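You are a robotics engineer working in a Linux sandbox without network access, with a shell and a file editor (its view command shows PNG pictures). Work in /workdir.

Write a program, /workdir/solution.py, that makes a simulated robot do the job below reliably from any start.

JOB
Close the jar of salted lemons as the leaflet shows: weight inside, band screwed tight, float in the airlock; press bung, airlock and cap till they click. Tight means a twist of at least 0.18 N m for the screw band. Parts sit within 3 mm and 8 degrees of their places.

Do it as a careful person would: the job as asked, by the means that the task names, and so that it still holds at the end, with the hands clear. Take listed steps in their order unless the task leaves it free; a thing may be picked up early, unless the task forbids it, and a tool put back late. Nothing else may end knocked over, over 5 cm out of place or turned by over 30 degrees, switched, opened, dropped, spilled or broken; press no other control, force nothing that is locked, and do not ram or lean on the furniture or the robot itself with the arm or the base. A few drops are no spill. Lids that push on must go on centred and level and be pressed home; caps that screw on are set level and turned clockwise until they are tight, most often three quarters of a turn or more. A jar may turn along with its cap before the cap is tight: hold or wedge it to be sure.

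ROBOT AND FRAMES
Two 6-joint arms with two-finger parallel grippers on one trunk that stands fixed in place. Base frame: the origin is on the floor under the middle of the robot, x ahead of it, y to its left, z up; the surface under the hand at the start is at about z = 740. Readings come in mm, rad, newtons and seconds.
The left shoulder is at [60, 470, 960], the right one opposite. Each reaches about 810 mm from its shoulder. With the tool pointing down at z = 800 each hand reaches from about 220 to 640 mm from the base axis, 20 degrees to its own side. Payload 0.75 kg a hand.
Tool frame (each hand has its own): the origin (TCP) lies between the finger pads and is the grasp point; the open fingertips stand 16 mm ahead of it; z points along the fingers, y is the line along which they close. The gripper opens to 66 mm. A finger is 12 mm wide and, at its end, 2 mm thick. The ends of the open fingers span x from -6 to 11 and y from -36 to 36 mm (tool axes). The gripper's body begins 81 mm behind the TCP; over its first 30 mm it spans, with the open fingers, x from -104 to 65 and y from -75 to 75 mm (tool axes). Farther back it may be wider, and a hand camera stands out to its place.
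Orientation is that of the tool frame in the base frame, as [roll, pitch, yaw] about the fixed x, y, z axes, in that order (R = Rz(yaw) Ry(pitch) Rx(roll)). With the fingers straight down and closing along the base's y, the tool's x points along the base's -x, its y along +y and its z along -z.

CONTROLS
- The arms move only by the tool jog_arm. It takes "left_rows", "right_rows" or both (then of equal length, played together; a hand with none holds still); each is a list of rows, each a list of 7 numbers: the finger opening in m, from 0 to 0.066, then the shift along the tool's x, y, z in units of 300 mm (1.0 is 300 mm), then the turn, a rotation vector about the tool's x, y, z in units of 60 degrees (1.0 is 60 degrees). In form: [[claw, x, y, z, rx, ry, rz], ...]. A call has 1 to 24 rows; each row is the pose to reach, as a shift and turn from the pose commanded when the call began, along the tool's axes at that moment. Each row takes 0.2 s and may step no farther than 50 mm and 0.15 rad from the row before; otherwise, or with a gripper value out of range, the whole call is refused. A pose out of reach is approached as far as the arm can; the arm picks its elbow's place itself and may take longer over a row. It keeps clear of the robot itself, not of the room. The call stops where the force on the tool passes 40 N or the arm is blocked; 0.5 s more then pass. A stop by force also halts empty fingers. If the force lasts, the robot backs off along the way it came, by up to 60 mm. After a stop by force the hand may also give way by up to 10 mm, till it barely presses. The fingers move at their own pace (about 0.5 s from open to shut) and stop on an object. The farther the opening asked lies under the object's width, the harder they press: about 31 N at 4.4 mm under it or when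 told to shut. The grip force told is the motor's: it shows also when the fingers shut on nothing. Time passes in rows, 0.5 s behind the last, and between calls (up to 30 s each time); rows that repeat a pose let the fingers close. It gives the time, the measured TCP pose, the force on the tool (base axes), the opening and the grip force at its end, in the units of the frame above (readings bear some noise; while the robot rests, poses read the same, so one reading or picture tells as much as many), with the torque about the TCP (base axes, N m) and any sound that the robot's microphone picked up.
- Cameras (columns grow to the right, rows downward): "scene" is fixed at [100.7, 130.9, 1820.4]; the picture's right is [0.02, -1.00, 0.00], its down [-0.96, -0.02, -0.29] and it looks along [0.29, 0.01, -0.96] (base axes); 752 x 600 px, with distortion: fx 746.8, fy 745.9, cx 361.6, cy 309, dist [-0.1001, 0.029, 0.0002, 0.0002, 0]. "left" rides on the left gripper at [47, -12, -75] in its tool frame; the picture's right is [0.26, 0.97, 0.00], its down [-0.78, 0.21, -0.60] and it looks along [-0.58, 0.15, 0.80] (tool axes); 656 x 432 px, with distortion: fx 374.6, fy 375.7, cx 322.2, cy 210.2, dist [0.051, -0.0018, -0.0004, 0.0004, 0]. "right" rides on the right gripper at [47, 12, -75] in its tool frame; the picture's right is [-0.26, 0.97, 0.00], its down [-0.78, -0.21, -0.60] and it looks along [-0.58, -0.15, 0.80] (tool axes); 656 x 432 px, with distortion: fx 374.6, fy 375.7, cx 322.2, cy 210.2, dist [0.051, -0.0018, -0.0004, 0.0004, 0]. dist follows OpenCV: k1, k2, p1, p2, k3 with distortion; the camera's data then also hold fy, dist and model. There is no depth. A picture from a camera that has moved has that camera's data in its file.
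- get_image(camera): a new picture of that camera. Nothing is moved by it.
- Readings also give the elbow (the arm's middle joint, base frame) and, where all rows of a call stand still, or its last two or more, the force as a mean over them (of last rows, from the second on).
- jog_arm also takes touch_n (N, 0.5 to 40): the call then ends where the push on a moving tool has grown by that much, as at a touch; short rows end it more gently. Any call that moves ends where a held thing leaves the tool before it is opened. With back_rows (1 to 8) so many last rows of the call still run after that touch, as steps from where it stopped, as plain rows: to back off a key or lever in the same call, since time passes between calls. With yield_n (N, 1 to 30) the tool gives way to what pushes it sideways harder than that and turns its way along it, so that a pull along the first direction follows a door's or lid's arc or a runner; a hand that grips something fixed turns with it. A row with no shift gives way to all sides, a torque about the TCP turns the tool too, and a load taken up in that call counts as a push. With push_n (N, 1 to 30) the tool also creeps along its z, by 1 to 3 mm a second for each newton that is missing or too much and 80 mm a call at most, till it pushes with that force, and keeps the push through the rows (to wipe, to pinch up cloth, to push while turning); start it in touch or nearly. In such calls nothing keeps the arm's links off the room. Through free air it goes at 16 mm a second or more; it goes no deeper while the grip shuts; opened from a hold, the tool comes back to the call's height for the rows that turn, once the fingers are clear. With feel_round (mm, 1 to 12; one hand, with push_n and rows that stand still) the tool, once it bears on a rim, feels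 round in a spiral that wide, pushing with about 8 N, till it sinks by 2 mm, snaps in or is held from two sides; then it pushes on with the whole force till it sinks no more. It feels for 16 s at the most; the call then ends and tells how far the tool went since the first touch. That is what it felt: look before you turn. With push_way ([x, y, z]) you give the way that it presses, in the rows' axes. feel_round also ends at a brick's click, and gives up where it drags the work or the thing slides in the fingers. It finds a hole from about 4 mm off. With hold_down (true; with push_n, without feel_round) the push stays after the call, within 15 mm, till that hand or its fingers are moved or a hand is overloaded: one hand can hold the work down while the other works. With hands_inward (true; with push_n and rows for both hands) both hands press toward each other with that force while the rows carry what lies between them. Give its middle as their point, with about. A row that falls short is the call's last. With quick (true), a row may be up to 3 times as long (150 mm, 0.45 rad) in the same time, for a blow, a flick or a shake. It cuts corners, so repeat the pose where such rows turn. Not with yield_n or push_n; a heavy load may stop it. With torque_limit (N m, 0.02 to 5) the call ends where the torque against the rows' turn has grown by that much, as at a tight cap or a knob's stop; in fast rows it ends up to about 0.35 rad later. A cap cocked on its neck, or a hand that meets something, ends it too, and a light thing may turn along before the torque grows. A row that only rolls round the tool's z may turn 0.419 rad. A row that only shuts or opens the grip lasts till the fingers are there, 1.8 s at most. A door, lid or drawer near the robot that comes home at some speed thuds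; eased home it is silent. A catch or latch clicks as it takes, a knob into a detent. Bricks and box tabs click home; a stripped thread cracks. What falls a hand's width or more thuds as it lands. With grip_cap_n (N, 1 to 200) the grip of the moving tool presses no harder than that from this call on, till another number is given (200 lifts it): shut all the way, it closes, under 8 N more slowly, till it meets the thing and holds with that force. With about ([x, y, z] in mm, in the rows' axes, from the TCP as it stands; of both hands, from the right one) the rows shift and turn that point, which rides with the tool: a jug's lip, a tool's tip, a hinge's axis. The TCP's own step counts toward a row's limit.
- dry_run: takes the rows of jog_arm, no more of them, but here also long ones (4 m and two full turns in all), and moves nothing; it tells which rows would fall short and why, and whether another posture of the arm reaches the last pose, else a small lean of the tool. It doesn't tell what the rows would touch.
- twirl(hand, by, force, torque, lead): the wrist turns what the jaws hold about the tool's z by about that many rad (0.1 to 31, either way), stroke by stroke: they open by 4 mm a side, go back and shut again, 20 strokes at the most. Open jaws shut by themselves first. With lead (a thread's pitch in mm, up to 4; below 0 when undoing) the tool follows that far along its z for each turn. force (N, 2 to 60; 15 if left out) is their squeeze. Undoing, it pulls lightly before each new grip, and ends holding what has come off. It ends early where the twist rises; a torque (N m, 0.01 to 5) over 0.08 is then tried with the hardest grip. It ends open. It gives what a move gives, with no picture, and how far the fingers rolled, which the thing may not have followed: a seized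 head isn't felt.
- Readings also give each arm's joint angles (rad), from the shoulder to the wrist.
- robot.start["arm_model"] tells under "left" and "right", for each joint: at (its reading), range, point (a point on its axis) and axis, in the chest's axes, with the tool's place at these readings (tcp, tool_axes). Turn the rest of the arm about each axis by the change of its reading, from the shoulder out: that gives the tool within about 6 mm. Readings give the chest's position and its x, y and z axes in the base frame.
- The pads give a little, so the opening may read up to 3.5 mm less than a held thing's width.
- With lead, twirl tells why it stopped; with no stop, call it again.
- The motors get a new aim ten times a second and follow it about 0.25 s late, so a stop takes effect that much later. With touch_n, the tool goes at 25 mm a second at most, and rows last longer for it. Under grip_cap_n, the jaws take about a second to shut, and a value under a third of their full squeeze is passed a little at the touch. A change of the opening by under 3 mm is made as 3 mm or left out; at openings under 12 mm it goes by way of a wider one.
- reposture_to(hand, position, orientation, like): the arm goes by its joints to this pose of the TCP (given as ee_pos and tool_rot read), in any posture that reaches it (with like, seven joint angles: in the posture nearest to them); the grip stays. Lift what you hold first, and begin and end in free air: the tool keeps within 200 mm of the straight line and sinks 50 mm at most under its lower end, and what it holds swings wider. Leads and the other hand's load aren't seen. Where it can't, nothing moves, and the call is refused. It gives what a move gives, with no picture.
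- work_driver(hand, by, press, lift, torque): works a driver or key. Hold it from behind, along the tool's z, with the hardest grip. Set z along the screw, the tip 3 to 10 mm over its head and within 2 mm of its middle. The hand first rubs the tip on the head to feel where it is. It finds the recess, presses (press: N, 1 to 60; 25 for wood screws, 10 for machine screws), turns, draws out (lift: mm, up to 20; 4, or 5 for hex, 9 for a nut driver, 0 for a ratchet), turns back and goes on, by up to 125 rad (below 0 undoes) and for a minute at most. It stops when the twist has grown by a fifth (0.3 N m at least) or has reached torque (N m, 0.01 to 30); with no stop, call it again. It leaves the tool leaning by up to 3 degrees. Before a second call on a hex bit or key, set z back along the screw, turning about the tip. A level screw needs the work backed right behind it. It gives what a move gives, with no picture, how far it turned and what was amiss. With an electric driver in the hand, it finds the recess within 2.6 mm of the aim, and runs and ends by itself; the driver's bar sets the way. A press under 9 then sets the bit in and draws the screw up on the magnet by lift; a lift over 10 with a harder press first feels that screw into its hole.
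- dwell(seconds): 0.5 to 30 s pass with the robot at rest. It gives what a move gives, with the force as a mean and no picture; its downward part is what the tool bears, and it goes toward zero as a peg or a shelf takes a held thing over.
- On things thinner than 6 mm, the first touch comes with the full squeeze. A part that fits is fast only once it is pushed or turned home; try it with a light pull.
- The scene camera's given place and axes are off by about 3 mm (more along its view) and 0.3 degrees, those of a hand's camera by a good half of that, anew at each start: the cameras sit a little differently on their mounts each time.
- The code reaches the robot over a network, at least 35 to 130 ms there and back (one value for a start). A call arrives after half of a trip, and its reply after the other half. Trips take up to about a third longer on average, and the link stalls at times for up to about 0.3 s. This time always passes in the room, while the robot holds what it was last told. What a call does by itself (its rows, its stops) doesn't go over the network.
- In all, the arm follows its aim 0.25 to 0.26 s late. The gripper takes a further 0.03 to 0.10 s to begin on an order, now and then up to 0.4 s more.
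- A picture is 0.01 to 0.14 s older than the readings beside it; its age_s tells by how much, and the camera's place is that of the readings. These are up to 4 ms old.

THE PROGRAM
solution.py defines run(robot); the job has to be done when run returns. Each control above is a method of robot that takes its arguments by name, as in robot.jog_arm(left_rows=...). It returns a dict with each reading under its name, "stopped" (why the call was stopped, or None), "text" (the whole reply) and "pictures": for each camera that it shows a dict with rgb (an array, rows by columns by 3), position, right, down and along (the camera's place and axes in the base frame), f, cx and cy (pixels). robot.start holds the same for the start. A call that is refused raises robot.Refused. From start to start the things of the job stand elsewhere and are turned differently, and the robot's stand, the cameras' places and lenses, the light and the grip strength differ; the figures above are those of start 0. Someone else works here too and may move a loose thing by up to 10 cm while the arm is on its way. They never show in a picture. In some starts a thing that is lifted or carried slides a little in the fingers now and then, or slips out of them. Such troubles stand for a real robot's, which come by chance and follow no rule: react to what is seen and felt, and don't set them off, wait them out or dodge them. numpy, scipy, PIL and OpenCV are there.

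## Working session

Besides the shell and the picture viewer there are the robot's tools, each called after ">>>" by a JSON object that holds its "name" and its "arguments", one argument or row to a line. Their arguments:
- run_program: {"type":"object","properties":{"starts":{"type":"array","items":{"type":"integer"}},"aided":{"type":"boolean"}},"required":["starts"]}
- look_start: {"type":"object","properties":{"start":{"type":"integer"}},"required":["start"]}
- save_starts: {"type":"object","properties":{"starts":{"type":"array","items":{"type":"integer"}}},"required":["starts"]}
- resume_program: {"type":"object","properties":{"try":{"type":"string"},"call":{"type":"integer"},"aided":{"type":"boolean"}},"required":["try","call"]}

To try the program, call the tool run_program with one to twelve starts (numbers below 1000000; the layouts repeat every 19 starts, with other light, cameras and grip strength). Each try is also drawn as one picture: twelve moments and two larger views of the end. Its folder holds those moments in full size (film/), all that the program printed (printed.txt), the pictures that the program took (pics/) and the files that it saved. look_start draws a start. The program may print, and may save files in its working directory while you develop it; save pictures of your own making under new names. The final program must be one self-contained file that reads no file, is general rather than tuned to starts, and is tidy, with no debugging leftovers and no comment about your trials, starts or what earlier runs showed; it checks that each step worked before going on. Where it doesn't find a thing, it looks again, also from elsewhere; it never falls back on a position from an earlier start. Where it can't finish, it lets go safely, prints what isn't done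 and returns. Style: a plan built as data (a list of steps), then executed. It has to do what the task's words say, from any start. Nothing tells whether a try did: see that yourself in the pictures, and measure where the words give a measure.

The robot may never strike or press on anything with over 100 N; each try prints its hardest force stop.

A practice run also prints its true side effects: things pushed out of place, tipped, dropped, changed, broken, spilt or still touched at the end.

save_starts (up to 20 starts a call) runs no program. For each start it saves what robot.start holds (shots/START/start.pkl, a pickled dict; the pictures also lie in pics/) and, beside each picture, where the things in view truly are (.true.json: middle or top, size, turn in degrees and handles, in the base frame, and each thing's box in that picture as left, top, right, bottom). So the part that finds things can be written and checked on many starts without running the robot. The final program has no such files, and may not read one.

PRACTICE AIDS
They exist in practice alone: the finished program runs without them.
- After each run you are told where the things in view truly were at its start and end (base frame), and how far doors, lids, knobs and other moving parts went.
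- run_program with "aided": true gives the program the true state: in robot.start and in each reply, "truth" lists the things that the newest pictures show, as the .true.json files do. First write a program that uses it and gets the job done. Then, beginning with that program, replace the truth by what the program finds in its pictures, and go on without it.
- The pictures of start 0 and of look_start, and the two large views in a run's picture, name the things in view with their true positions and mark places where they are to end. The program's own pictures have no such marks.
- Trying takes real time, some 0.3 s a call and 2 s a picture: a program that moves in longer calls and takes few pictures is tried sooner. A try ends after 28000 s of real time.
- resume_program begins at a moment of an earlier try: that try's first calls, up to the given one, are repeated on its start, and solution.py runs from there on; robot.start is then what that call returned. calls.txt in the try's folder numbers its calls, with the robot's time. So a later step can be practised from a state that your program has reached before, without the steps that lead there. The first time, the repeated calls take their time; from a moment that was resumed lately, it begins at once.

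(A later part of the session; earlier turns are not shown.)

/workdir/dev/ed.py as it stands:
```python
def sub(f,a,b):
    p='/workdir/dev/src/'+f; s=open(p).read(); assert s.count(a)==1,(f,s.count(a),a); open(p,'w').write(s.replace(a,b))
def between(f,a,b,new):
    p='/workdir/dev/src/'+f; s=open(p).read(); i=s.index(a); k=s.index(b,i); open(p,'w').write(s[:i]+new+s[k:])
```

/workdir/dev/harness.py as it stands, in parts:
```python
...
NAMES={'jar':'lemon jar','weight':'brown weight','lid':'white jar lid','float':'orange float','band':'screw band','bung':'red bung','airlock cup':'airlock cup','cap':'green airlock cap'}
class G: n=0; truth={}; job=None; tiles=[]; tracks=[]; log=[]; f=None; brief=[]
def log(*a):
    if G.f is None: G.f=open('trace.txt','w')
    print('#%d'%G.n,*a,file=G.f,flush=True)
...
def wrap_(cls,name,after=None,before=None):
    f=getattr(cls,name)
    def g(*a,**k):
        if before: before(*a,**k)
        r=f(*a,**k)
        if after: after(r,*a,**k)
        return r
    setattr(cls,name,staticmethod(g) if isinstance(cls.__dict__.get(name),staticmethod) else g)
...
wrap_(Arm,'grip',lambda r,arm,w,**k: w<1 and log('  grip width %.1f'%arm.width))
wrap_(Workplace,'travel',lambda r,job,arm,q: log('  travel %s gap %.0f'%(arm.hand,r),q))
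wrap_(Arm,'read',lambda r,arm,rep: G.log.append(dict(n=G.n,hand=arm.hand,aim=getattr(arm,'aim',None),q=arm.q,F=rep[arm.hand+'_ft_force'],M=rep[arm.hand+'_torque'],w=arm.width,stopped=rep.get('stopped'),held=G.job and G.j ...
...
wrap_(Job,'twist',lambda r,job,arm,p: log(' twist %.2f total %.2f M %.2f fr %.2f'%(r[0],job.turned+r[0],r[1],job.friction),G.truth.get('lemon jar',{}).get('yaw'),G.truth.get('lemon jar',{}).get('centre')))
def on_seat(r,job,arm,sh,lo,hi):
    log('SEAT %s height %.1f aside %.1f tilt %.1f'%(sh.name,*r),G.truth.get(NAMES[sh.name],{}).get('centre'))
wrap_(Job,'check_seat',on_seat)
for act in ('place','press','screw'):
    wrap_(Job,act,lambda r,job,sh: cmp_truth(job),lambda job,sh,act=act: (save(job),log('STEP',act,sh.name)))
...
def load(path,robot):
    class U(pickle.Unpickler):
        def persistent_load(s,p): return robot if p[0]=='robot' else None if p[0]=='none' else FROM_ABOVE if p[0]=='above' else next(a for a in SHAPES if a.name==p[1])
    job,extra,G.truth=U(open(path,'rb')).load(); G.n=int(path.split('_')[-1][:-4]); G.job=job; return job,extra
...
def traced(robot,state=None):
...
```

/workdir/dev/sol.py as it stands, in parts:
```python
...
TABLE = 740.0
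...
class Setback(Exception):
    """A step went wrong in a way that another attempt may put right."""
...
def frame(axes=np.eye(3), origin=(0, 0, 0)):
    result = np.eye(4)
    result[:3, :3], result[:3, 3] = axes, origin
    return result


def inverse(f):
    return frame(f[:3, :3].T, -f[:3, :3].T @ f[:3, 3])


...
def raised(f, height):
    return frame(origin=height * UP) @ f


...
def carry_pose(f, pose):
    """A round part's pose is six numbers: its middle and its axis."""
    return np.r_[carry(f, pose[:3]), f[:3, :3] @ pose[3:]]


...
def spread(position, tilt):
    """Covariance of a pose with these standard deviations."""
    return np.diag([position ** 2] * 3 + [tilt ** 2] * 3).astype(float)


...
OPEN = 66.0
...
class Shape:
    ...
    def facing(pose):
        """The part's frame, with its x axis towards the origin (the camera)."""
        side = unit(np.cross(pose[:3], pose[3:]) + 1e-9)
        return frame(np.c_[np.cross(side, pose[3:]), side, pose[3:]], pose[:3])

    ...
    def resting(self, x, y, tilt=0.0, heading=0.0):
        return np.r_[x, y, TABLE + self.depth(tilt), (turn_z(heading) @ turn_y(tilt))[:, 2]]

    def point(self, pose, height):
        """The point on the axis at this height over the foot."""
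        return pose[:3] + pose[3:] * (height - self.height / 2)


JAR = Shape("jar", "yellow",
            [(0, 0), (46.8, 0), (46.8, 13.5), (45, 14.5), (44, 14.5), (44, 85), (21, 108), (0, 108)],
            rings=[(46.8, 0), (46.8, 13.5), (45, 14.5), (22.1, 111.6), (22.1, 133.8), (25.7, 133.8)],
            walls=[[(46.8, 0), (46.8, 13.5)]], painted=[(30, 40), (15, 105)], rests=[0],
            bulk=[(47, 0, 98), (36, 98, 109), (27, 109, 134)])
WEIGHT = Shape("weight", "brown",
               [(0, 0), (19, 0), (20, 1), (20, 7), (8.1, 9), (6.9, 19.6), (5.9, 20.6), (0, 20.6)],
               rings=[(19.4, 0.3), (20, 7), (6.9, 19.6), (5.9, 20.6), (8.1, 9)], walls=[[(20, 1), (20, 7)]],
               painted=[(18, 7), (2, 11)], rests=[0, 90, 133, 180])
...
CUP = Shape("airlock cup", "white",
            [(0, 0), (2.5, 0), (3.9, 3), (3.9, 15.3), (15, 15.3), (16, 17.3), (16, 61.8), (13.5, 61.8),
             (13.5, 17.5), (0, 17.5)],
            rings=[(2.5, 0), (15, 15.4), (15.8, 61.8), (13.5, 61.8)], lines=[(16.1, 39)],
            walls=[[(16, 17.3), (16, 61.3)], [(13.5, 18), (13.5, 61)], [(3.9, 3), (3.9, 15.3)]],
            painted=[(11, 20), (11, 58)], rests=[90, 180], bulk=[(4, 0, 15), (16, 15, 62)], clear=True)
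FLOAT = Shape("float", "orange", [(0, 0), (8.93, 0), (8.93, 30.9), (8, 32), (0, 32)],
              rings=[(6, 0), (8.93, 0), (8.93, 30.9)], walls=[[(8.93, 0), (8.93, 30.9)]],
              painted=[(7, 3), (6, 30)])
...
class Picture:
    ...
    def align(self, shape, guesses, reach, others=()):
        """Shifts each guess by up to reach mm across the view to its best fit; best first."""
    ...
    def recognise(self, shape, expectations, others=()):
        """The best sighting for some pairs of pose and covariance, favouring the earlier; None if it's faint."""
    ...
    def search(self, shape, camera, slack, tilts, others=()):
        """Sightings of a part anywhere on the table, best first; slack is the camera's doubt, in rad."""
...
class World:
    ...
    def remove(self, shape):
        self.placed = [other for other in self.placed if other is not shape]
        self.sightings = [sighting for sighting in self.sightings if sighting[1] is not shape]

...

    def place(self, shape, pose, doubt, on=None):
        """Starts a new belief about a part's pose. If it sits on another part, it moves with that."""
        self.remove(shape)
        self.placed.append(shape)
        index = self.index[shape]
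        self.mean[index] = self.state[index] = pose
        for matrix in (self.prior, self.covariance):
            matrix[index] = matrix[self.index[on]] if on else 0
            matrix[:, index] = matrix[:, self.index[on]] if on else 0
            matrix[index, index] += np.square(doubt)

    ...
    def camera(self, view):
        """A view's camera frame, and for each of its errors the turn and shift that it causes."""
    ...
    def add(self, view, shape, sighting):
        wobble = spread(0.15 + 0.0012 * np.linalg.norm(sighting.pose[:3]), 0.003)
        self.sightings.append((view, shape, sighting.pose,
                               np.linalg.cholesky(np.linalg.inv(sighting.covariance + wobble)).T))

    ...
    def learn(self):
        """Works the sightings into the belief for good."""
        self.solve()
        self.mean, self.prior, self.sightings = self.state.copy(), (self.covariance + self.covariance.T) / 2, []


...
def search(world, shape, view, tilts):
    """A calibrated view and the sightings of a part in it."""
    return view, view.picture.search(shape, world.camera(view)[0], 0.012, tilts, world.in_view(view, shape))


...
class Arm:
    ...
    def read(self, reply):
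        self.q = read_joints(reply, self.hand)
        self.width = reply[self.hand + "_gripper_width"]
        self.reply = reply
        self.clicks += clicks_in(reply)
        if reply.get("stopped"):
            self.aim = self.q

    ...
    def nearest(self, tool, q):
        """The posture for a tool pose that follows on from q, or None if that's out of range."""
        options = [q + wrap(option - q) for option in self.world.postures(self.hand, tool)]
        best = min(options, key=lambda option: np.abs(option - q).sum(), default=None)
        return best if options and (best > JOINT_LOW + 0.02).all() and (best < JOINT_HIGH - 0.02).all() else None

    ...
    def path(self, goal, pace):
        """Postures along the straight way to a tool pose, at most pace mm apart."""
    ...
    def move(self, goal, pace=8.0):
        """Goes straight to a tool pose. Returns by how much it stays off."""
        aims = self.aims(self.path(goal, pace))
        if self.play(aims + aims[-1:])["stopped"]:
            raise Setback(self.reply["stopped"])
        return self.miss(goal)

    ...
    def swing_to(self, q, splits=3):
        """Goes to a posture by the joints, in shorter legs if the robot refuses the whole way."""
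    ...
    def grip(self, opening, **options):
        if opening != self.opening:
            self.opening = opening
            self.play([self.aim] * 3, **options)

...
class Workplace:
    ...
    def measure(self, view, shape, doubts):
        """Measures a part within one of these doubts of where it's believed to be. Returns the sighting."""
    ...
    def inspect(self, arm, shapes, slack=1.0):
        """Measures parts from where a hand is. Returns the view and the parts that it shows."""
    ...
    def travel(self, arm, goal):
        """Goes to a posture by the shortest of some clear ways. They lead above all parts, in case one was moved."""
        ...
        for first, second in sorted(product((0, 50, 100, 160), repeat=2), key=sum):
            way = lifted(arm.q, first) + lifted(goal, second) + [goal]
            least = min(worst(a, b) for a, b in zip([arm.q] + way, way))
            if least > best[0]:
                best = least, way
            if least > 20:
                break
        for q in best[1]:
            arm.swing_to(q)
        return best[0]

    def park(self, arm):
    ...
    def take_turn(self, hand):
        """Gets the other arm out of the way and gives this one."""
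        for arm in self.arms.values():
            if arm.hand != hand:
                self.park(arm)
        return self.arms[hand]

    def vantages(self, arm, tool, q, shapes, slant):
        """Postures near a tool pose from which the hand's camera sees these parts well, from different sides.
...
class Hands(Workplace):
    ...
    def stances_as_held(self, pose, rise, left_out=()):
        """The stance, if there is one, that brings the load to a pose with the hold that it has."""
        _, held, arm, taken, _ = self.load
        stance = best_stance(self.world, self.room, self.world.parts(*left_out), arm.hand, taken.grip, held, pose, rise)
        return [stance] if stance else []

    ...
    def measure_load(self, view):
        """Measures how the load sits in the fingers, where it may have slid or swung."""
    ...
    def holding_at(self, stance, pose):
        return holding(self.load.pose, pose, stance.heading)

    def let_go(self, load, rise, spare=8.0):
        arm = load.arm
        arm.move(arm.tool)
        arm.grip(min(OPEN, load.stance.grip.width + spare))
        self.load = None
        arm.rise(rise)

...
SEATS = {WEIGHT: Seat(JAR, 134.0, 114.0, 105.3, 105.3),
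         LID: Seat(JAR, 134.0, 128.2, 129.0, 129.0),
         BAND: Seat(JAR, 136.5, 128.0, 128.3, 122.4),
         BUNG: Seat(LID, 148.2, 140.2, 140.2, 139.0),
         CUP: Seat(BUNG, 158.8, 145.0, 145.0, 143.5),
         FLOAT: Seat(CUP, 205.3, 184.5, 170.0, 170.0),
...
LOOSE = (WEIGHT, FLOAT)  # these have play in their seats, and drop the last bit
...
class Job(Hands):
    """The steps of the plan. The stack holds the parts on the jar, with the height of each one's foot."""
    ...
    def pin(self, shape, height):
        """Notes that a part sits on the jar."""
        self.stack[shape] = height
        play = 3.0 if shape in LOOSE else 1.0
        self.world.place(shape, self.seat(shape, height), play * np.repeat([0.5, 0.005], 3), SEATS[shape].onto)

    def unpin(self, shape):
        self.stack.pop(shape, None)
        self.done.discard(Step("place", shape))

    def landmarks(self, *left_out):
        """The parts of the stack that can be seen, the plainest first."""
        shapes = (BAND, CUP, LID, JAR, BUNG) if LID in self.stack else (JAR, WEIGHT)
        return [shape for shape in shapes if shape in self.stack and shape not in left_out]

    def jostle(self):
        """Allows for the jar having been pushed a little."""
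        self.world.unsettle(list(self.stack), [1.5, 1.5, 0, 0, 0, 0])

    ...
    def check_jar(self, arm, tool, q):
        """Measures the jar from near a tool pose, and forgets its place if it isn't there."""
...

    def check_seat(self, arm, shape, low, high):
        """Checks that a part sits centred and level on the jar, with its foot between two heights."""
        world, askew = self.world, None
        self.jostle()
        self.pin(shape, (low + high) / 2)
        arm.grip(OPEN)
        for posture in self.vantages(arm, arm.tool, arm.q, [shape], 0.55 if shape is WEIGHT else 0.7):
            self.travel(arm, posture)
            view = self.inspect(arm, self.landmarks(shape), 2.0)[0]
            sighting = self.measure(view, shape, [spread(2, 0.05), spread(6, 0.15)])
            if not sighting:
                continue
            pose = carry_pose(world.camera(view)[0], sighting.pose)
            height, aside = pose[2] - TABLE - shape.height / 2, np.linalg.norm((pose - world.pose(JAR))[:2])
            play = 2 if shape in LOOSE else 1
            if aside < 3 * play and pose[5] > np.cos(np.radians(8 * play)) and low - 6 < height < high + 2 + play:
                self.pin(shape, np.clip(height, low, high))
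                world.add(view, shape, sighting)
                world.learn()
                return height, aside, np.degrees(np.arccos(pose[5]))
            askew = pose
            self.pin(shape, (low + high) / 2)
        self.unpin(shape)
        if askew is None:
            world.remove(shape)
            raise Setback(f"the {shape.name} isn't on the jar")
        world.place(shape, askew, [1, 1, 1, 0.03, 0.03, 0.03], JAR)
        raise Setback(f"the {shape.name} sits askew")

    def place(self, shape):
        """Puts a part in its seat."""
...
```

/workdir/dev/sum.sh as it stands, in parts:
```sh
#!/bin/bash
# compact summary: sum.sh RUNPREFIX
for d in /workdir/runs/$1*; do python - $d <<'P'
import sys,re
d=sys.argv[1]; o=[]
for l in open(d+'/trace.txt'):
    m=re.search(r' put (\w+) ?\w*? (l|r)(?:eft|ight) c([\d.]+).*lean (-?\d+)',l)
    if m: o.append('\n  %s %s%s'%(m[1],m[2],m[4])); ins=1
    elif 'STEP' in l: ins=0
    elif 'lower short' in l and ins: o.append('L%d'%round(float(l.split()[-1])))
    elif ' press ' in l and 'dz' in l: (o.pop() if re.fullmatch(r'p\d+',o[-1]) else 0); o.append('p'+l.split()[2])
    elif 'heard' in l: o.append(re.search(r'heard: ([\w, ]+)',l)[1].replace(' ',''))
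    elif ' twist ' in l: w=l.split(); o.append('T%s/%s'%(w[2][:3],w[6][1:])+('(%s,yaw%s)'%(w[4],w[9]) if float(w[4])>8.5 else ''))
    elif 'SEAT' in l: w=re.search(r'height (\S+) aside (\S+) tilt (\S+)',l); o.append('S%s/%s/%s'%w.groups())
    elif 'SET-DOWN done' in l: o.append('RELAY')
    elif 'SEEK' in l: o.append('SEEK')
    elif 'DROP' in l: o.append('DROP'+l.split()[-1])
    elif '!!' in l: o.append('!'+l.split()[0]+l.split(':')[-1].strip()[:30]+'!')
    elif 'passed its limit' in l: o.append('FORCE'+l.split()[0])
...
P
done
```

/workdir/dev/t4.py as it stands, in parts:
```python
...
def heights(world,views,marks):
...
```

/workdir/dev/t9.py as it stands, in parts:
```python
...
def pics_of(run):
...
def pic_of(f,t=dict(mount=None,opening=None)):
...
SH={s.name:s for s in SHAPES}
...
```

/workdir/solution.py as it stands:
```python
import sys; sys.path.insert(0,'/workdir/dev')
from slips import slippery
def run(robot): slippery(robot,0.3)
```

View /workdir/tmp/v.png

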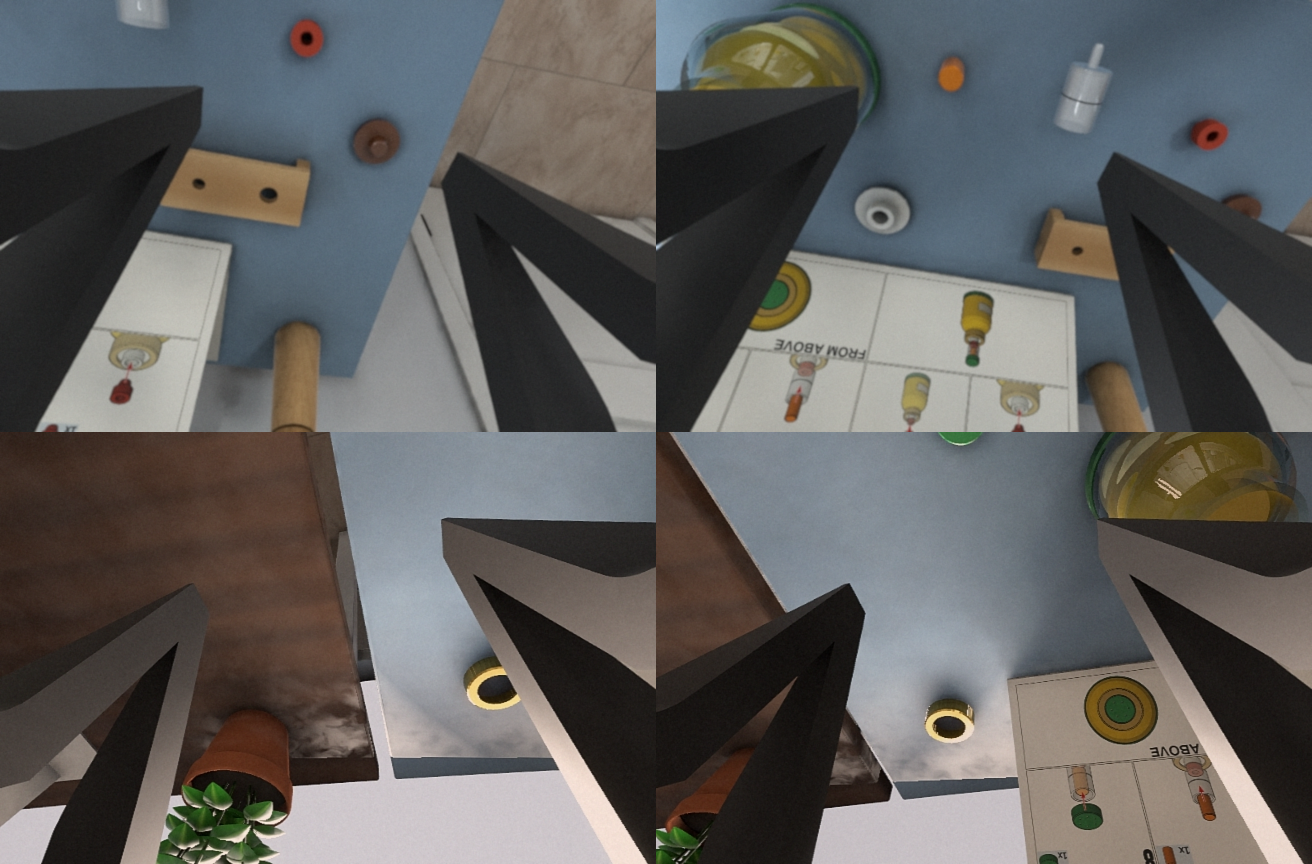

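```bash
cd /workdir && ls runs/069_start1107/pics/*.png | sed 's/.*\///' | tr '\n' ' ' | cut -c1-3000; echo; grep -n "TRUE-MOVE orange" runs/069_start1107/trace.txt | cut -c1-140 | head -12
```

```text
000_left.png 000_right.png 000_scene.png 003_scene.png 005_left.png 007_left.png 009_left.png 012_left.png 015_right.png 017_right.png 020_right.png 022_right.png 029_left.png 032_left.png 039_left.png 044_left.png 046_left.png 052_left.png 062_left.png 073_left.png 082_right.png 084_right.png 092_right.png 099_right.png 1001_left.png 1003_left.png 1006_right.png 1008_right.png 1010_right.png 1012_right.png 1016_left.png 101_right.png 1020_left.png 1025_right.png 1027_right.png 1029_right.png 1033_right.png 1035_right.png 1047_right.png 1050_scene.png 1053_left.png 1057_left.png 1063_left.png 1065_left.png 106_right.png 1072_left.png 1084_left.png 1096_right.png 1098_right.png 1105_right.png 1113_right.png 1115_right.png 111_scene.png 1120_right.png 1132_right.png 1135_right.png 1147_right.png 1150_right.png 115_right.png 1163_right.png 1166_right.png 1178_right.png 1181_right.png 1193_right.png 1196_right.png 1208_right.png 1213_right.png 121_left.png 1226_right.png 1228_right.png 1248_right.png 1251_scene.png 1255_left.png 1259_left.png 1266_right.png 1270_scene.png 1273_left.png 1277_left.png 1283_left.png 1285_left.png 1294_left.png 1299_left.png 1301_left.png 1306_left.png 130_right.png 1318_left.png 1321_left.png 1326_left.png 132_right.png 1334_left.png 1338_left.png 1343_right.png 1345_right.png 1358_right.png 142_right.png 146_right.png 149_right.png 154_right.png 160_right.png 169_right.png 175_right.png 177_right.png 186_right.png 192_scene.png 195_left.png 202_right.png 207_right.png 209_right.png 217_right.png 221_right.png 223_right.png 228_right.png 238_right.png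 246_right.png 249_right.png 251_right.png 290_right.png 292_right.png 331_right.png 333_right.png 355_right.png 357_right.png 370_right.png 377_left.png 379_left.png 387_left.png 400_left.png 402_left.png 408_left.png 420_left.png 432_left.png 436_right.png 438_right.png 459_right.png 466_left.png 468_left.png 479_left.png 493_left.png 495_left.png 500_left.png 505_left.png 524_left.png 531_right.png 535_scene.png 538_left.png 544_right.png 550_right.png 552_right.png 558_right.png 563_right.png 565_right.png 570_scene.png 573_right.png 575_right.png 577_right.png 579_right.png 582_left.png 584_left.png 586_left.png 588_left.png 592_right.png 594_right.png 596_right.png 601_right.png 603_right.png 615_right.png 618_scene.png 621_right.png 623_right.png 625_right.png 627_right.png 630_left.png 632_left.png 634_left.png 636_left.png 640_right.png 645_right.png 647_right.png 654_right.png 658_right.png 662_right.png 666_right.png 670_scene.png 674_right.png 679_left.png 686_right.png 688_right.png 696_right.png 709_right.png 722_left.png 724_left.png 732_left.png 738_left.png 740_left.png 745_left.png 757_left.png 760_left.png 772_left.png 776_left.png 788_left.png 791_left.png 803_left.png 806_left.png 819_left.png 822_left.png 834_left.png 845_left.png 858_right.png 860_right.png 880_right.png 883_scene.png 887_left.png 891_left.png 898_right.png 900_right.png 906_right.png

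62:#82 TRUE-MOVE orange float [359.0, -20.0, 756.0] -> [254.0, -32.0, 756.0]
632:#695 TRUE-MOVE orange float [457.0, -86.0, 955.0] -> [453.0, -82.0, 958.0]
637:#698 TRUE-MOVE orange float [454.0, -82.0, 955.0] -> [458.0, -87.0, 956.0]
651:#710 TRUE-MOVE orange float [459.0, -89.0, 955.0] -> [457.0, -84.0, 959.0]
656:#713 TRUE-MOVE orange float [457.0, -86.0, 956.0] -> [454.0, -82.0, 957.0]
687:#740 TRUE-MOVE orange float [458.0, -86.0, 955.0] -> [456.0, -81.0, 956.0]
705:#755 TRUE-MOVE orange float [461.0, -87.0, 955.0] -> [455.0, -83.0, 956.0]
723:#770 TRUE-MOVE orange float [459.0, -88.0, 955.0] -> [455.0, -84.0, 956.0]
826:#862 TRUE-MOVE orange float [457.0, -80.0, 955.0] -> [452.0, -81.0, 957.0]
846:#878 TRUE-MOVE orange float [452.0, -81.0, 956.0] -> [456.0, -80.0, 956.0]
861:#890 TRUE-MOVE orange float [454.0, -82.0, 955.0] -> [450.0, -84.0, 953.0]
950:#969 TRUE-MOVE orange float [450.0, -83.0, 953.0] -> [456.0, -80.0, 958.0]
```

```bash
cd /workdir && python - <<'E'
import cv2,glob,numpy as np
d='runs/069_start1107/pics/'
ims=[]
for n in (565,592,594,596,601,603,615,640,645):
    f=glob.glob(d+'%03d_*.png'%n)[0]; im=cv2.imread(f); cv2.putText(im,str(n),(5,25),0,0.8,(0,255,255),2); ims.append(cv2.resize(im,None,fx=0.7,fy=0.7))
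cv2.imwrite('tmp/v.png',np.vstack([np.hstack(ims[i:i+3]) for i in (0,3,6)]))
E
```

```text
(no output)
```

View /workdir/tmp/v.png

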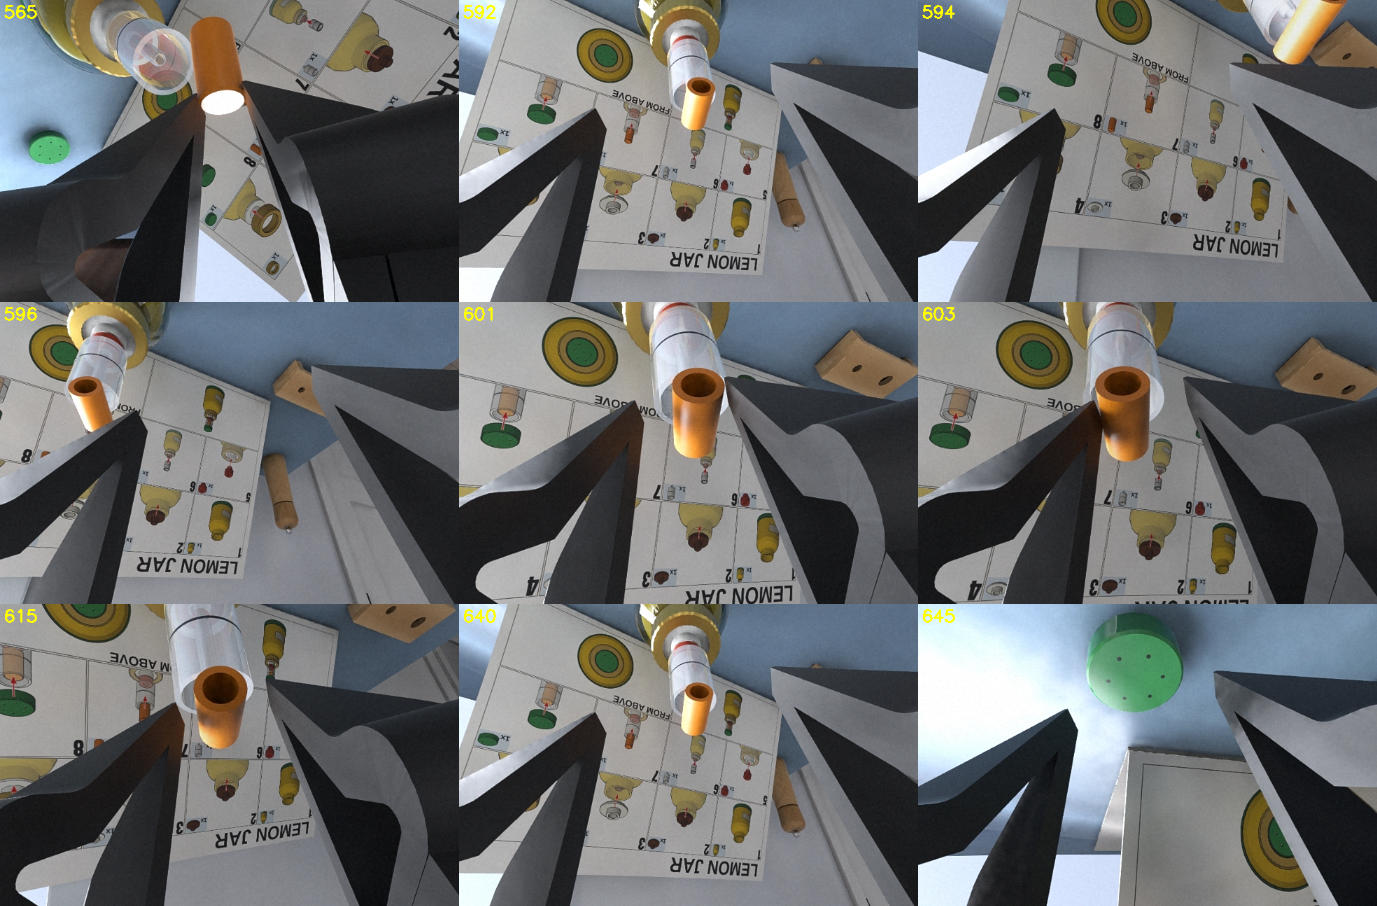

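```bash
cd /workdir && python - <<'E'
import glob,re,numpy as np,collections
R=collections.defaultdict(list)
for f in sorted(glob.glob('runs/0[56]*/trace.txt')):
    last={}
    for l in open(f):
        m=re.search(r'see ([\w ]+) q([\d.]+) sh([\d.]+)',l)
        if m: last[m[1]]=(float(m[2]),float(m[3]))
        m=re.search(r'SEAT ([\w ]+) height (\S+) aside (\S+) tilt (\S+)',l)
        if m and m[1] in last: R[m[1]].append((*last[m[1]],float(m[2]),float(m[3]),float(m[4]),f[5:18]))
np.set_printoptions(precision=2,suppress=True,linewidth=200)
for k,v in R.items():
    a=np.array([x[:5] for x in v]); print(k,len(v))
    for i,n in enumerate(['q','sh','h','aside','tilt']):
        s=np.sort(a[:,i]); print('   ',n,s[:4],np.median(s),s[-4:])
E
grep -l "left the tool\|slipped out" runs/*/trace.txt | while read f; do if ! grep -q DROP $f; then echo $f; grep -m2 "!!.*\(left the tool\|slipped out\)" $f | cut -c1-90; fi; done
```

```text
cap 113
    q [0.34 0.36 0.37 0.44] 0.67 [0.75 0.76 0.76 0.77]
    sh [0.46 0.47 0.49 0.55] 1.0 [1. 1. 1. 1.]
    h [193.6 193.7 193.7 193.7] 195.4 [197.3 197.3 197.5 197.6]
    aside [0.  0.1 0.1 0.1] 0.6 [1.7 1.8 1.9 2.3]
    tilt [0.1 0.1 0.2 0.2] 0.8 [2.1 3.4 3.8 4.2]
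weight 54
    q [0.29 0.3  0.32 0.34] 0.51 [0.58 0.61 0.65 0.66]
    sh [0.73 0.79 0.8  0.89] 1.0 [1. 1. 1. 1.]
    h [104.4 104.9 105.  105.1] 106.1 [107.1 107.2 107.4 107.6]
    aside [0.1 0.1 0.1 0.2] 0.9 [1.6 1.7 1.8 1.9]
    tilt [0.1 0.1 0.2 0.2] 0.45 [2.  2.2 2.3 2.5]
lid 53
    q [0.56 0.6  0.6  0.62] 0.71 [0.74 0.74 0.75 0.75]
    sh [0.82 0.83 0.84 0.85] 1.0 [1. 1. 1. 1.]
    h [127.  127.8 127.9 127.9] 129.2 [130.7 130.9 131.1 131.2]
    aside [0.  0.1 0.1 0.1] 0.5 [1.6 2.1 2.1 2.6]
    tilt [0.1 0.1 0.1 0.2] 0.4 [0.9 0.9 0.9 0.9]
band 106
    q [0.34 0.52 0.53 0.54] 0.61 [0.68 0.68 0.69 0.69]
    sh [0.66 0.68 0.69 0.71] 0.89 [0.92 0.93 0.93 0.93]
    h [121.9 122.1 122.2 122.2] 125.35 [129.1 129.1 129.1 129.2]
    aside [0.1 0.2 0.2 0.2] 0.6 [1.3 1.4 1.6 2. ]
    tilt [0.  0.  0.1 0.1] 0.4 [0.9 1.  1.  1.2]
bung 104
    q [0.47 0.53 0.67 0.69] 0.76 [0.8  0.81 0.81 0.81]
    sh [0.62 0.66 0.66 0.66] 0.925 [1. 1. 1. 1.]
    h [137.9 138.  138.1 138.1] 139.14999999999998 [140.4 140.4 140.7 143.1]
    aside [0.1 0.2 0.3 0.3] 0.7 [1.4 1.7 1.8 2.1]
    tilt [0.  0.1 0.1 0.1] 0.4 [1.2 1.4 1.6 2.4]
airlock cup 59
    q [0.33 0.35 0.38 0.38] 0.44 [0.55 0.57 0.59 0.61]
    sh [0.9  0.92 0.93 0.94] 0.97 [0.97 0.97 0.98 0.98]
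    h [142.7 142.8 142.9 142.9] 143.5 [144.  144.7 144.8 145.3]
    aside [0.1 0.1 0.2 0.2] 0.6 [1.3 1.6 1.6 1.6]
    tilt [0.1 0.2 0.2 0.2] 0.4 [1.1 1.1 1.2 1.2]
float 50
    q [0.32 0.33 0.35 0.37] 0.65 [0.73 0.75 0.76 0.76]
    sh [0.22 0.24 0.24 0.32] 0.455 [0.61 0.62 0.62 0.64]
    h [164.7 166.1 166.5 166.6] 168.2 [169.3 169.6 169.8 170. ]
    aside [0.3 0.4 0.4 0.4] 1.55 [2.9 3.  3.1 5.2]
    tilt [0.2 0.2 0.3 0.4] 1.5 [4.2 4.2 4.2 5. ]
runs/030_start38/trace.txt
#225 !! place the bung: stopped (left hand): the held thing left the tool; the commanded p
runs/054_start94/trace.txt
#617 !! place the cap: stopped in row 6 (right hand): the held thing left the tool; the co
runs/067_start1065/trace.txt
#40 !! place the weight: stopped in row 1 (left hand): the held thing left the tool; the c
```

```bash
cd /workdir/dev && cp -r src old/src_v7 && cat ed.py && cat t9.py | head -40 && cat data.py | head -40
```

```text
def sub(f,a,b):
    p='/workdir/dev/src/'+f; s=open(p).read(); assert s.count(a)==1,(f,s.count(a),a); open(p,'w').write(s.replace(a,b))
def between(f,a,b,new):
    p='/workdir/dev/src/'+f; s=open(p).read(); i=s.index(a); k=s.index(b,i); open(p,'w').write(s[:i]+new+s[k:])
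"""big overlay of tracks: run n..."""
from dv import *
import re,glob,json
from PIL import Image
def pics_of(run):
    calls=[l.split() for l in open(run+'/calls.txt') if l[0].isdigit()]
    files=sorted(glob.glob(run+'/pics/*.png'),key=lambda f:int(f.split('/')[-1].split('_')[0]))
    ns=[int(c[0]) for c in calls if c[3]=='get_image']
    if os.path.basename(run)<'037':
        for r in [int(l.split()[0][1:]) for l in open(run+'/trace.txt') if 'REFUSED' in l]: ns=[n+(n>=r) for n in ns]
    return dict(zip(ns[::-1],files[::-1]))
def pic_of(f,t=dict(mount=None,opening=None)):
    d={k:np.array(v) if isinstance(v,list) else v for k,v in json.load(open(f[:-4]+'.json')).items()}; d['rgb']=np.array(Image.open(f))
    return Picture(d,t['mount'],t['opening'])
SH={s.name:s for s in SHAPES}
def shape_of(t):
    sh=copy(SH[t['shape']]); sh.squash=t.get('squash',np.eye(3)); return sh
def run_of(a):
    a,b=a.split(':') if ':' in a else (a,'*'); return glob.glob('/workdir/runs/%s_start%s'%(a,b))[0]
if __name__=='__main__':
  out=[]; S=440
  for arg in sys.argv[1:]:
    if arg[0]=='r': run=run_of(arg[1:]); P=pics_of(run); T=pickle.load(open(run+'/tracks.pkl','rb')); continue
    if arg[0]=='p':
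        im=np.array(Image.open(P[int(arg[1:])])); out.append(cv2.resize(im,(S,int(S*im.shape[0]/im.shape[1])),interpolation=cv2.INTER_AREA)); continue
    for t in T:
      if arg in (str(t['n']),'%d%s'%(t['n'],t['shape'][-3:])):
        pic=pic_of(P[t['n']],t); sh=shape_of(t); oth=[(SH[a],b) for a,b in t['others']]
        r=pic.track(sh,t['exp'],t['cov'],oth) if not t['r'] or os.environ.get('RE') else Sighting(*(t["r"]+(3,))[:5]); pose=r.pose if r else t['exp']
        u=pic.project(pose[:3]); rr=(sh.size*1.15+4)*pic.focal[0]/pose[2]; k=S/2/rr
        im=cv2.warpAffine(pic.rgb,np.array([[k,0,S/2-k*u[0]],[0,k,S/2-k*u[1]]]),(S,S),flags=cv2.INTER_CUBIC)
        for ps,c in ((t['exp'],(0,255,0)),(pose,(255,0,255))):
          for p in pic.outline(sh,ps,oth)[1]: cv2.circle(im,tuple(np.round(((p-u)*k+S/2)*16).astype(int)),14,c,-1,cv2.LINE_AA,4)
        cv2.putText(im,'#%d %s %s'%(t['n'],sh.name,r and '%.2f'%r.quality),(2,16),0,.6,(255,255,0),2); out.append(im)
  sheet(out,min(len(out),3 if len(out) in(3,5,6,9) else 4),'/workdir/tmp/v.png')
import pickle,glob,json,numpy as np
def survey(s):
    d=f'/workdir/runs/{9 if s<31 else 10:03d}_start{s}/log.pkl'; L=[e for e in pickle.load(open(d,'rb')) if e['kind']=='pic']
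    st=pickle.load(open(d.replace('log','start'),'rb')); th={}
    for e in [dict(r=st)]+L:
        for t in e['r']['truth']: th[t['name']]=t
    return st,L,th
```

```bash
cd /workdir/dev && cat > t24.py <<'E'
"""lying-on-top hypotheses on seat-check pictures"""
from t9 import *
import collections
R=collections.defaultdict(list)
def lying(t,P):
    sh=SH[t['shape']]; pic=pic_of(P[t['n']],t); oth=[(SH[a],b) for a,b in t['others']]
    seat=SEATS[sh]; own=sh.facing(t['exp'])   # z = up
    base=own@frame(origin=[0,0,-(TABLE+seat.rest+sh.height/2)+seat.entry])
    poses=[carry_pose(base,sh.resting(0,0,np.pi/2,h)) for h in np.arange(24)*np.pi/12]
    return pic.recognise(sh,[(p,spread(4,0.12)) for p in pic.align(sh,poses,15,oth)[:3]],oth)
for run in sorted(glob.glob('/workdir/runs/06[6789]*')):
    P=pics_of(run); T=pickle.load(open(run+'/tracks.pkl','rb'))
    for t in T:
        if len(t['exps'])==2 and t['exps'][1][1][0,0]>35 and t['shape'] in ('float','bung','weight','cap'):
            t0=time.time(); s=lying(t,P); up=t['r'] and (t['r'][2],t['r'][3])
            R[t['shape']].append((s.quality if s else 0,s.shown if s else 0,up,run[-13:],t['n'],time.time()-t0))
for k,v in R.items():
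    print(k,len(v),'time %.2f'%np.mean([x[-1] for x in v]))
    for x in sorted(v,key=lambda x:-x[0])[:7]: print('   lying q%.2f sh%.2f'%x[:2],'up',x[2] and np.round(x[2],2),x[3],x[4])
E
sed -i '1a import time' t24.py; python t24.py
```

```text
weight 21 time 1.37
   lying q0.56 sh0.92 up [0.58 1.  ] 069_start1107 63
   lying q0.52 sh0.98 up [0.46 1.  ] 068_start1104 64
   lying q0.51 sh0.76 up [0.48 1.  ] 066_start1036 66
   lying q0.50 sh1.00 up [0.52 1.  ] 069_start1106 67
   lying q0.49 sh0.91 up [0.5  0.96] 068_start1100 68
   lying q0.48 sh1.00 up [0.54 1.  ] 068_start1103 60
   lying q0.48 sh1.00 up [0.53 1.  ] 067_start1055 65
bung 37 time 0.77
   lying q0.54 sh1.00 up [0.78 0.96] 067_start1055 345
   lying q0.54 sh0.87 up [0.77 0.93] 069_start1107 412
   lying q0.52 sh0.68 up [0.73 0.62] 067_start1084 447
   lying q0.52 sh1.00 up [0.79 1.  ] 068_start1102 315
   lying q0.49 sh1.00 up [0.75 0.91] 068_start1100 344
   lying q0.49 sh0.48 up [0.77 0.67] 068_start1104 356
   lying q0.49 sh1.00 up [0.76 0.97] 066_start1036 339
float 58 time 0.68
   lying q0.80 sh0.88 up [0.41 0.51] 069_start1107 541
   lying q0.74 sh1.00 up [0.75 0.24] 069_start1107 584
   lying q0.68 sh1.00 up [0.6  0.42] 069_start1107 537
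   lying q0.40 sh0.69 up None 069_start1107 539
   lying q0.32 sh0.54 up [0.65 0.45] 067_start1065 829
   lying q0.27 sh0.70 up [0.37 0.39] 068_start1100 452
   lying q0.27 sh0.77 up [0.65 0.66] 068_start1104 434
cap 42 time 1.11
   lying q0.58 sh0.97 up None 069_start1107 956
   lying q0.53 sh1.00 up None 069_start1107 958
   lying q0.48 sh0.92 up [0.73 0.97] 068_start1100 495
   lying q0.46 sh0.96 up [0.7 1. ] 066_start1024 550
   lying q0.43 sh0.95 up [0.64 1.  ] 067_start1084 604
   lying q0.42 sh0.86 up [0.7 1. ] 069_start1107 1277
   lying q0.41 sh0.93 up [0.65 1.  ] 068_start1103 561
```

```bash
cd /workdir/dev && python - <<'E'
from ed import *
between('85_job.py','    def check_seat(','    def place(','''    def seated(self, shape, pose, low, high):
        """Whether a part in this pose is centred and level on the jar, with its foot between two heights."""
        play = 2 if shape in LOOSE else 1
        return (np.linalg.norm((pose - self.world.pose(JAR))[:2]) < 2 + play and pose[5] > np.cos(np.radians(8 * play))
                and low - 6 < shape.point(pose, 0)[2] - TABLE < high + 2 + play)

    def fallen_over(self, view, shape):
        """The sighting of a part that plainly lies on its side on top of the jar, or None."""
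        to_camera, others = inverse(raised(self.world.camera(view)[0], -SEATS[shape].entry)), self.others(view, shape)
        poses = [carry_pose(to_camera, shape.resting(*self.world.pose(JAR)[:2], np.pi / 2, heading))
                 for heading in np.arange(24) * np.pi / 12]
        guesses = view.picture.align(shape, poses, 15, others)[:3]
        sighting = view.picture.recognise(shape, [(guess, spread(4, 0.12)) for guess in guesses], others)
        return sighting if sighting and sighting.quality > 0.6 else None

    def check_seat(self, arm, shape, low, high):
        """Checks from up to three sides that a part is seated. If it is astray on the jar, its pose is noted."""
        world, astray = self.world, []
        self.jostle()
        self.pin(shape, (low + high) / 2)
        arm.grip(OPEN)
        for posture in self.vantages(arm, arm.tool, arm.q, [shape], 0.55 if shape is WEIGHT else 0.7):
            self.travel(arm, posture)
            view = self.inspect(arm, self.landmarks(shape), 2.0)[0]
            found = [self.measure(view, shape, [spread(2, 0.05), spread(6, 0.15)]), self.fallen_over(view, shape)]
            if not any(found):
                continue
            sighting = max(filter(None, found), key=lambda s: s.quality * s.shown)
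            pose = carry_pose(world.camera(view)[0], sighting.pose)
            if self.seated(shape, pose, low, high):
                self.pin(shape, np.clip(shape.point(pose, 0)[2] - TABLE, low, high))
                world.add(view, shape, sighting)
                world.learn()
                return
            astray.append((sighting.quality * sighting.shown, pose))
            self.pin(shape, (low + high) / 2)
        self.unpin(shape)
        if not astray:
            world.remove(shape)
            raise Setback(f"the {shape.name} isn't on the jar")
        world.place(shape, max(astray, key=lambda option: option[0])[1], [1, 1, 1, 0.03, 0.03, 0.03], JAR)
        raise Setback(f"the {shape.name} sits askew")

''')
sub('80_work.py','''            arm.swing_to(q)
        return best[0]
''','''            arm.swing_to(q)
''')
s=open('harness.py').read()
s=s.replace("""log('  travel %s gap %.0f'%(arm.hand,r),q))""","""log('  travel %s'%arm.hand,q))""")
i=s.index('def on_seat'); k=s.index('for act in')
s=s[:i]+'''def on_seat(r,job,sh,pose,lo,hi):
    log('%s %s height %.1f aside %.1f tilt %.1f'%('SEAT' if r else 'ASTRAY',sh.name,sh.point(pose,0)[2]-TABLE,np.linalg.norm((pose-job.world.pose(JAR))[:2]),np.degrees(np.arccos(np.clip(pose[5],-1,1)))),G.truth.get(NAMES[sh.name],{}).get('centre'))
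wrap_(Job,'seated',on_seat)
'''+s[k:]
open('harness.py','w').write(s)
s=open('sum.sh').read()
s=s.replace("    elif 'SET-DOWN done'","    elif 'ASTRAY' in l: w=re.search(r'height (\\S+) aside (\\S+) tilt (\\S+)',l); o.append('ASTRAY%s/%s/%s'%w.groups())\n    elif 'SET-DOWN done'")
open('sum.sh','w').write(s)
E
python build.py; awk 'length>120' sol.py; head -3 /workdir/runs/069_start1107/calls.txt; sed -n 563,572p /workdir/runs/069_start1107/calls.txt; cat resume.sh; ls /workdir/runs/069_start1107/state_5*
```

```text
1 1.6 s reposture_to
2 3.1 s reposture_to
3 3.2 s get_image
563 675.4 s jog_arm
564 676.6 s reposture_to
565 676.7 s get_image
566 678.0 s reposture_to
567 678.1 s get_image
568 679.9 s reposture_to
569 680.0 s get_image
570 682.0 s reposture_to
571 682.1 s get_image
572 684.5 s reposture_to
#!/bin/bash
# resume.sh RUN N  -> solution.py resumes from that state
printf "import sys; sys.path.insert(0,'/workdir/dev')\nfrom harness import traced\ndef run(robot): traced(robot,'/workdir/runs/$1/state_$2.pkl')\n" > /workdir/solution.py
/workdir/runs/069_start1107/state_513.pkl
/workdir/runs/069_start1107/state_541.pkl
/workdir/runs/069_start1107/state_554.pkl
/workdir/runs/069_start1107/state_560.pkl
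/workdir/runs/069_start1107/state_584.pkl
```

```bash
cd /workdir && sh dev/resume.sh 069_start1107 513; sed -n 510,515p runs/069_start1107/calls.txt
```

```text
510 616.6 s get_image
511 618.1 s jog_arm
512 619.6 s reposture_to
513 621.0 s jog_arm
514 622.8 s reposture_to
515 622.9 s get_image
```

>>> {"name": "resume_program", "arguments": {
  "try": "069_start1107",
  "call": 513,
  "aided": true
}}

```text
start 1107: the program ran to its end; ended at 863 s after 245 calls; force stops 0; side effects: none; picture: runs/070_start1107/film.png
truly, at the start (base frame, mm): lemon jar middle [455.0, -79.0, 807.0], turned -143.0 degrees; brown weight middle [399.0, 206.0, 751.0], turned 169.0 degrees; white jar lid middle [333.0, -139.0, 750.0], turned -177.0 degrees; orange float middle [359.0, -20.0, 756.0], turned 178.0 degrees; screw band middle [353.0, 68.0, 749.0], turned 179.0 degrees; red bung middle [410.0, 285.0, 750.0], turned 131.0 degrees; airlock cup middle [447.0, 93.0, 756.0], turned -26.0 degrees; green airlock cap middle [488.0, -242.0, 746.0], turned 48.0 degrees; airlock drainer middle [480.0, 230.0, 754.0], turned -90.0 degrees; leaflet middle [638.0, -20.0, 873.0], turned -89.0 degrees; salt mill middle [690.0, 320.0, 830.0], turned -90.0 degrees
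truly, at the end (base frame, mm): lemon jar middle [454.0, -80.0, 807.0], turned -145.0 degrees; brown weight middle [455.0, -81.0, 855.0], turned 76.0 degrees; white jar lid middle [454.0, -80.0, 879.0], turned -84.0 degrees; orange float middle [254.0, -444.0, 749.0], turned -75.0 degrees; screw band middle [454.0, -80.0, 872.0], turned -46.0 degrees; red bung middle [454.0, -80.0, 890.0], turned 85.0 degrees; airlock cup middle [373.0, -61.0, 756.0], turned -60.0 degrees; green airlock cap middle [488.0, -242.0, 746.0], turned 48.0 degrees; airlock drainer middle [480.0, 230.0, 754.0], turned -90.0 degrees; green pizza box lid flap middle [280.0, -745.0, 741.0], turned to 0.0 degrees (shut 90.0, open 0.0)
truly, parts that move: green pizza box lid flap turns from 90 (shut) to 0 (open) degrees: 0 at the start, 0 to 0 on the way, 0 at the end
#541 place the float: the float isn't on the jar
#568 place the float: the float isn't on the jar
#595 place the float: the float isn't on the jar
#622 place the float: the float isn't on the jar
#649 place the float: the float isn't on the jar
#676 place the float: the float isn't on the jar
#703 place the float: the float isn't on the jar
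#730 place the float: the float isn't on the jar
#757 place the float: the float isn't on the jar
#757 Giving up: Setback("the float isn't on the jar")
#758 Not done: place the float
#758 Not done: place the cap
#758 Not done: press the cap
```

```bash
cd /workdir && sh dev/sum.sh 070
```

```text
070_start1107 SEEK thud !#541the float isn't on the jar! SEEK !#568the float isn't on the jar! SEEK !#595the float isn't on the jar! SEEK !#622the float isn't on the jar! SEEK !#649the float isn't on the jar! SEEK !#676the float isn't on the jar! SEEK !#703the float isn't on the jar! SEEK !#730the float isn't on the jar! SEEK !#757the float isn't on the jar! !#757Setback("the float isn't on th! !#758place the float! !#758place the cap! !#758press the cap!
```

```bash
cd /workdir && grep -n "TRUE-MOVE" runs/070_start1107/trace.txt | head -5; python - <<'E'
import cv2,glob,numpy as np,json
d='runs/070_start1107/pics/'
fs=sorted(glob.glob(d+'*.png'),key=lambda f:int(f.split('/')[-1].split('_')[0]))
fs=[f for f in fs if 'scene' in f or 'right' in f]
k=[i for i,f in enumerate(fs) if 'scene' in f][-1]
ims=[]
for f in fs[k:k+5]:
    im=cv2.imread(f); j=json.load(open(f[:-4]+'.json'))
    p=np.array([254,-444,749.])-j['position']; c=np.array([p@j['right'],p@j['down'],p@j['along']])
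    u=(int(j['cx']+j['f']*c[0]/c[2]),int(j['cy']+j['f']*c[1]/c[2])); print(f,u)
    cv2.circle(im,u,25,(0,255,255),1); ims.append(cv2.resize(im,(500,360)))
ims.append(ims[0]*0)
cv2.imwrite('tmp/v.png',np.vstack([np.hstack(ims[i:i+3]) for i in (0,3)]))
E
```

```text
3:#514 TRUE-MOVE orange float [453.0, -78.0, 955.0] -> [254.0, -441.0, 1013.0]
4:#514 TRUE-MOVE airlock cup [454.0, -80.0, 915.0] -> [373.0, -61.0, 756.0]
6:#516 TRUE-MOVE orange float [254.0, -442.0, 1013.0] -> [254.0, -444.0, 749.0]
runs/070_start1107/pics/781_scene.png (682, 414)
runs/070_start1107/pics/783_right.png (142, -25)
runs/070_start1107/pics/785_right.png (-41, 90)
runs/070_start1107/pics/787_right.png (-148, -511)
runs/070_start1107/pics/789_right.png (785, -459)
```

View /workdir/tmp/v.png

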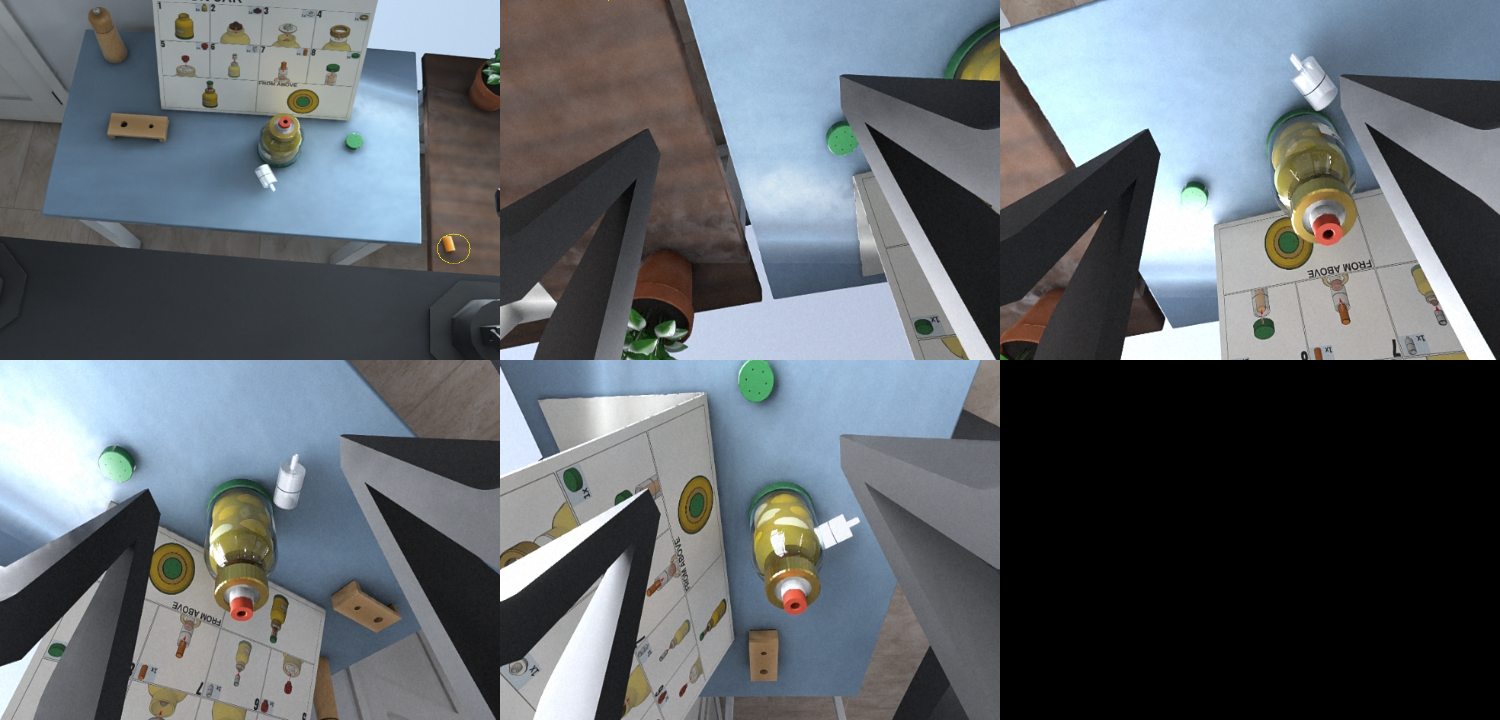

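```bash
cd /workdir && cat > dev/ontop.py <<'E'
"""dev: lays the float across the cup's rim once"""
from harness import *
def staged(robot):
    ins=Job.insert; st={'n':0}
    def insert(job,shape,put):
        if shape is not FLOAT or st['n']: return ins(job,shape,put)
        st['n']=1; arm=job.load.arm
        job.take_turn(arm.hand)
        job.check_jar(arm,job.holding_at(put,job.seat(shape,235)),put.q)
        opts=[]
        for h in np.arange(16)*np.pi/8:
            pose=shape.resting(*job.world.pose(CUP)[:2],np.pi/2,h); pose[2]+=205.3
            opts+=[(s.cost,s,pose) for s in job.stances_as_held(pose,40,job.stack)]
        _,s,pose=min(opts,key=lambda o:o[0])
        job.travel(arm,arm.nearest(raised(job.holding_at(s,pose),30),s.q))
        view,_=job.inspect(arm,job.landmarks(),2.0); job.measure_load(view)
        pose[:2]=job.world.pose(CUP)[:2]+pose[3:5]*3
        arm.move(raised(job.holding_at(s,pose),6)); arm.move(raised(job.holding_at(s,pose),-1),2)
        job.let_go(job.load,40); log('!! DROP: staged z0')
        raise Setback('staged')
    Job.insert=insert
    traced(robot)
E
cat > solution.py <<'E'
import sys; sys.path.insert(0,'/workdir/dev')
from ontop import staged
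def run(robot): staged(robot)
E
```

```text
(no output)
```

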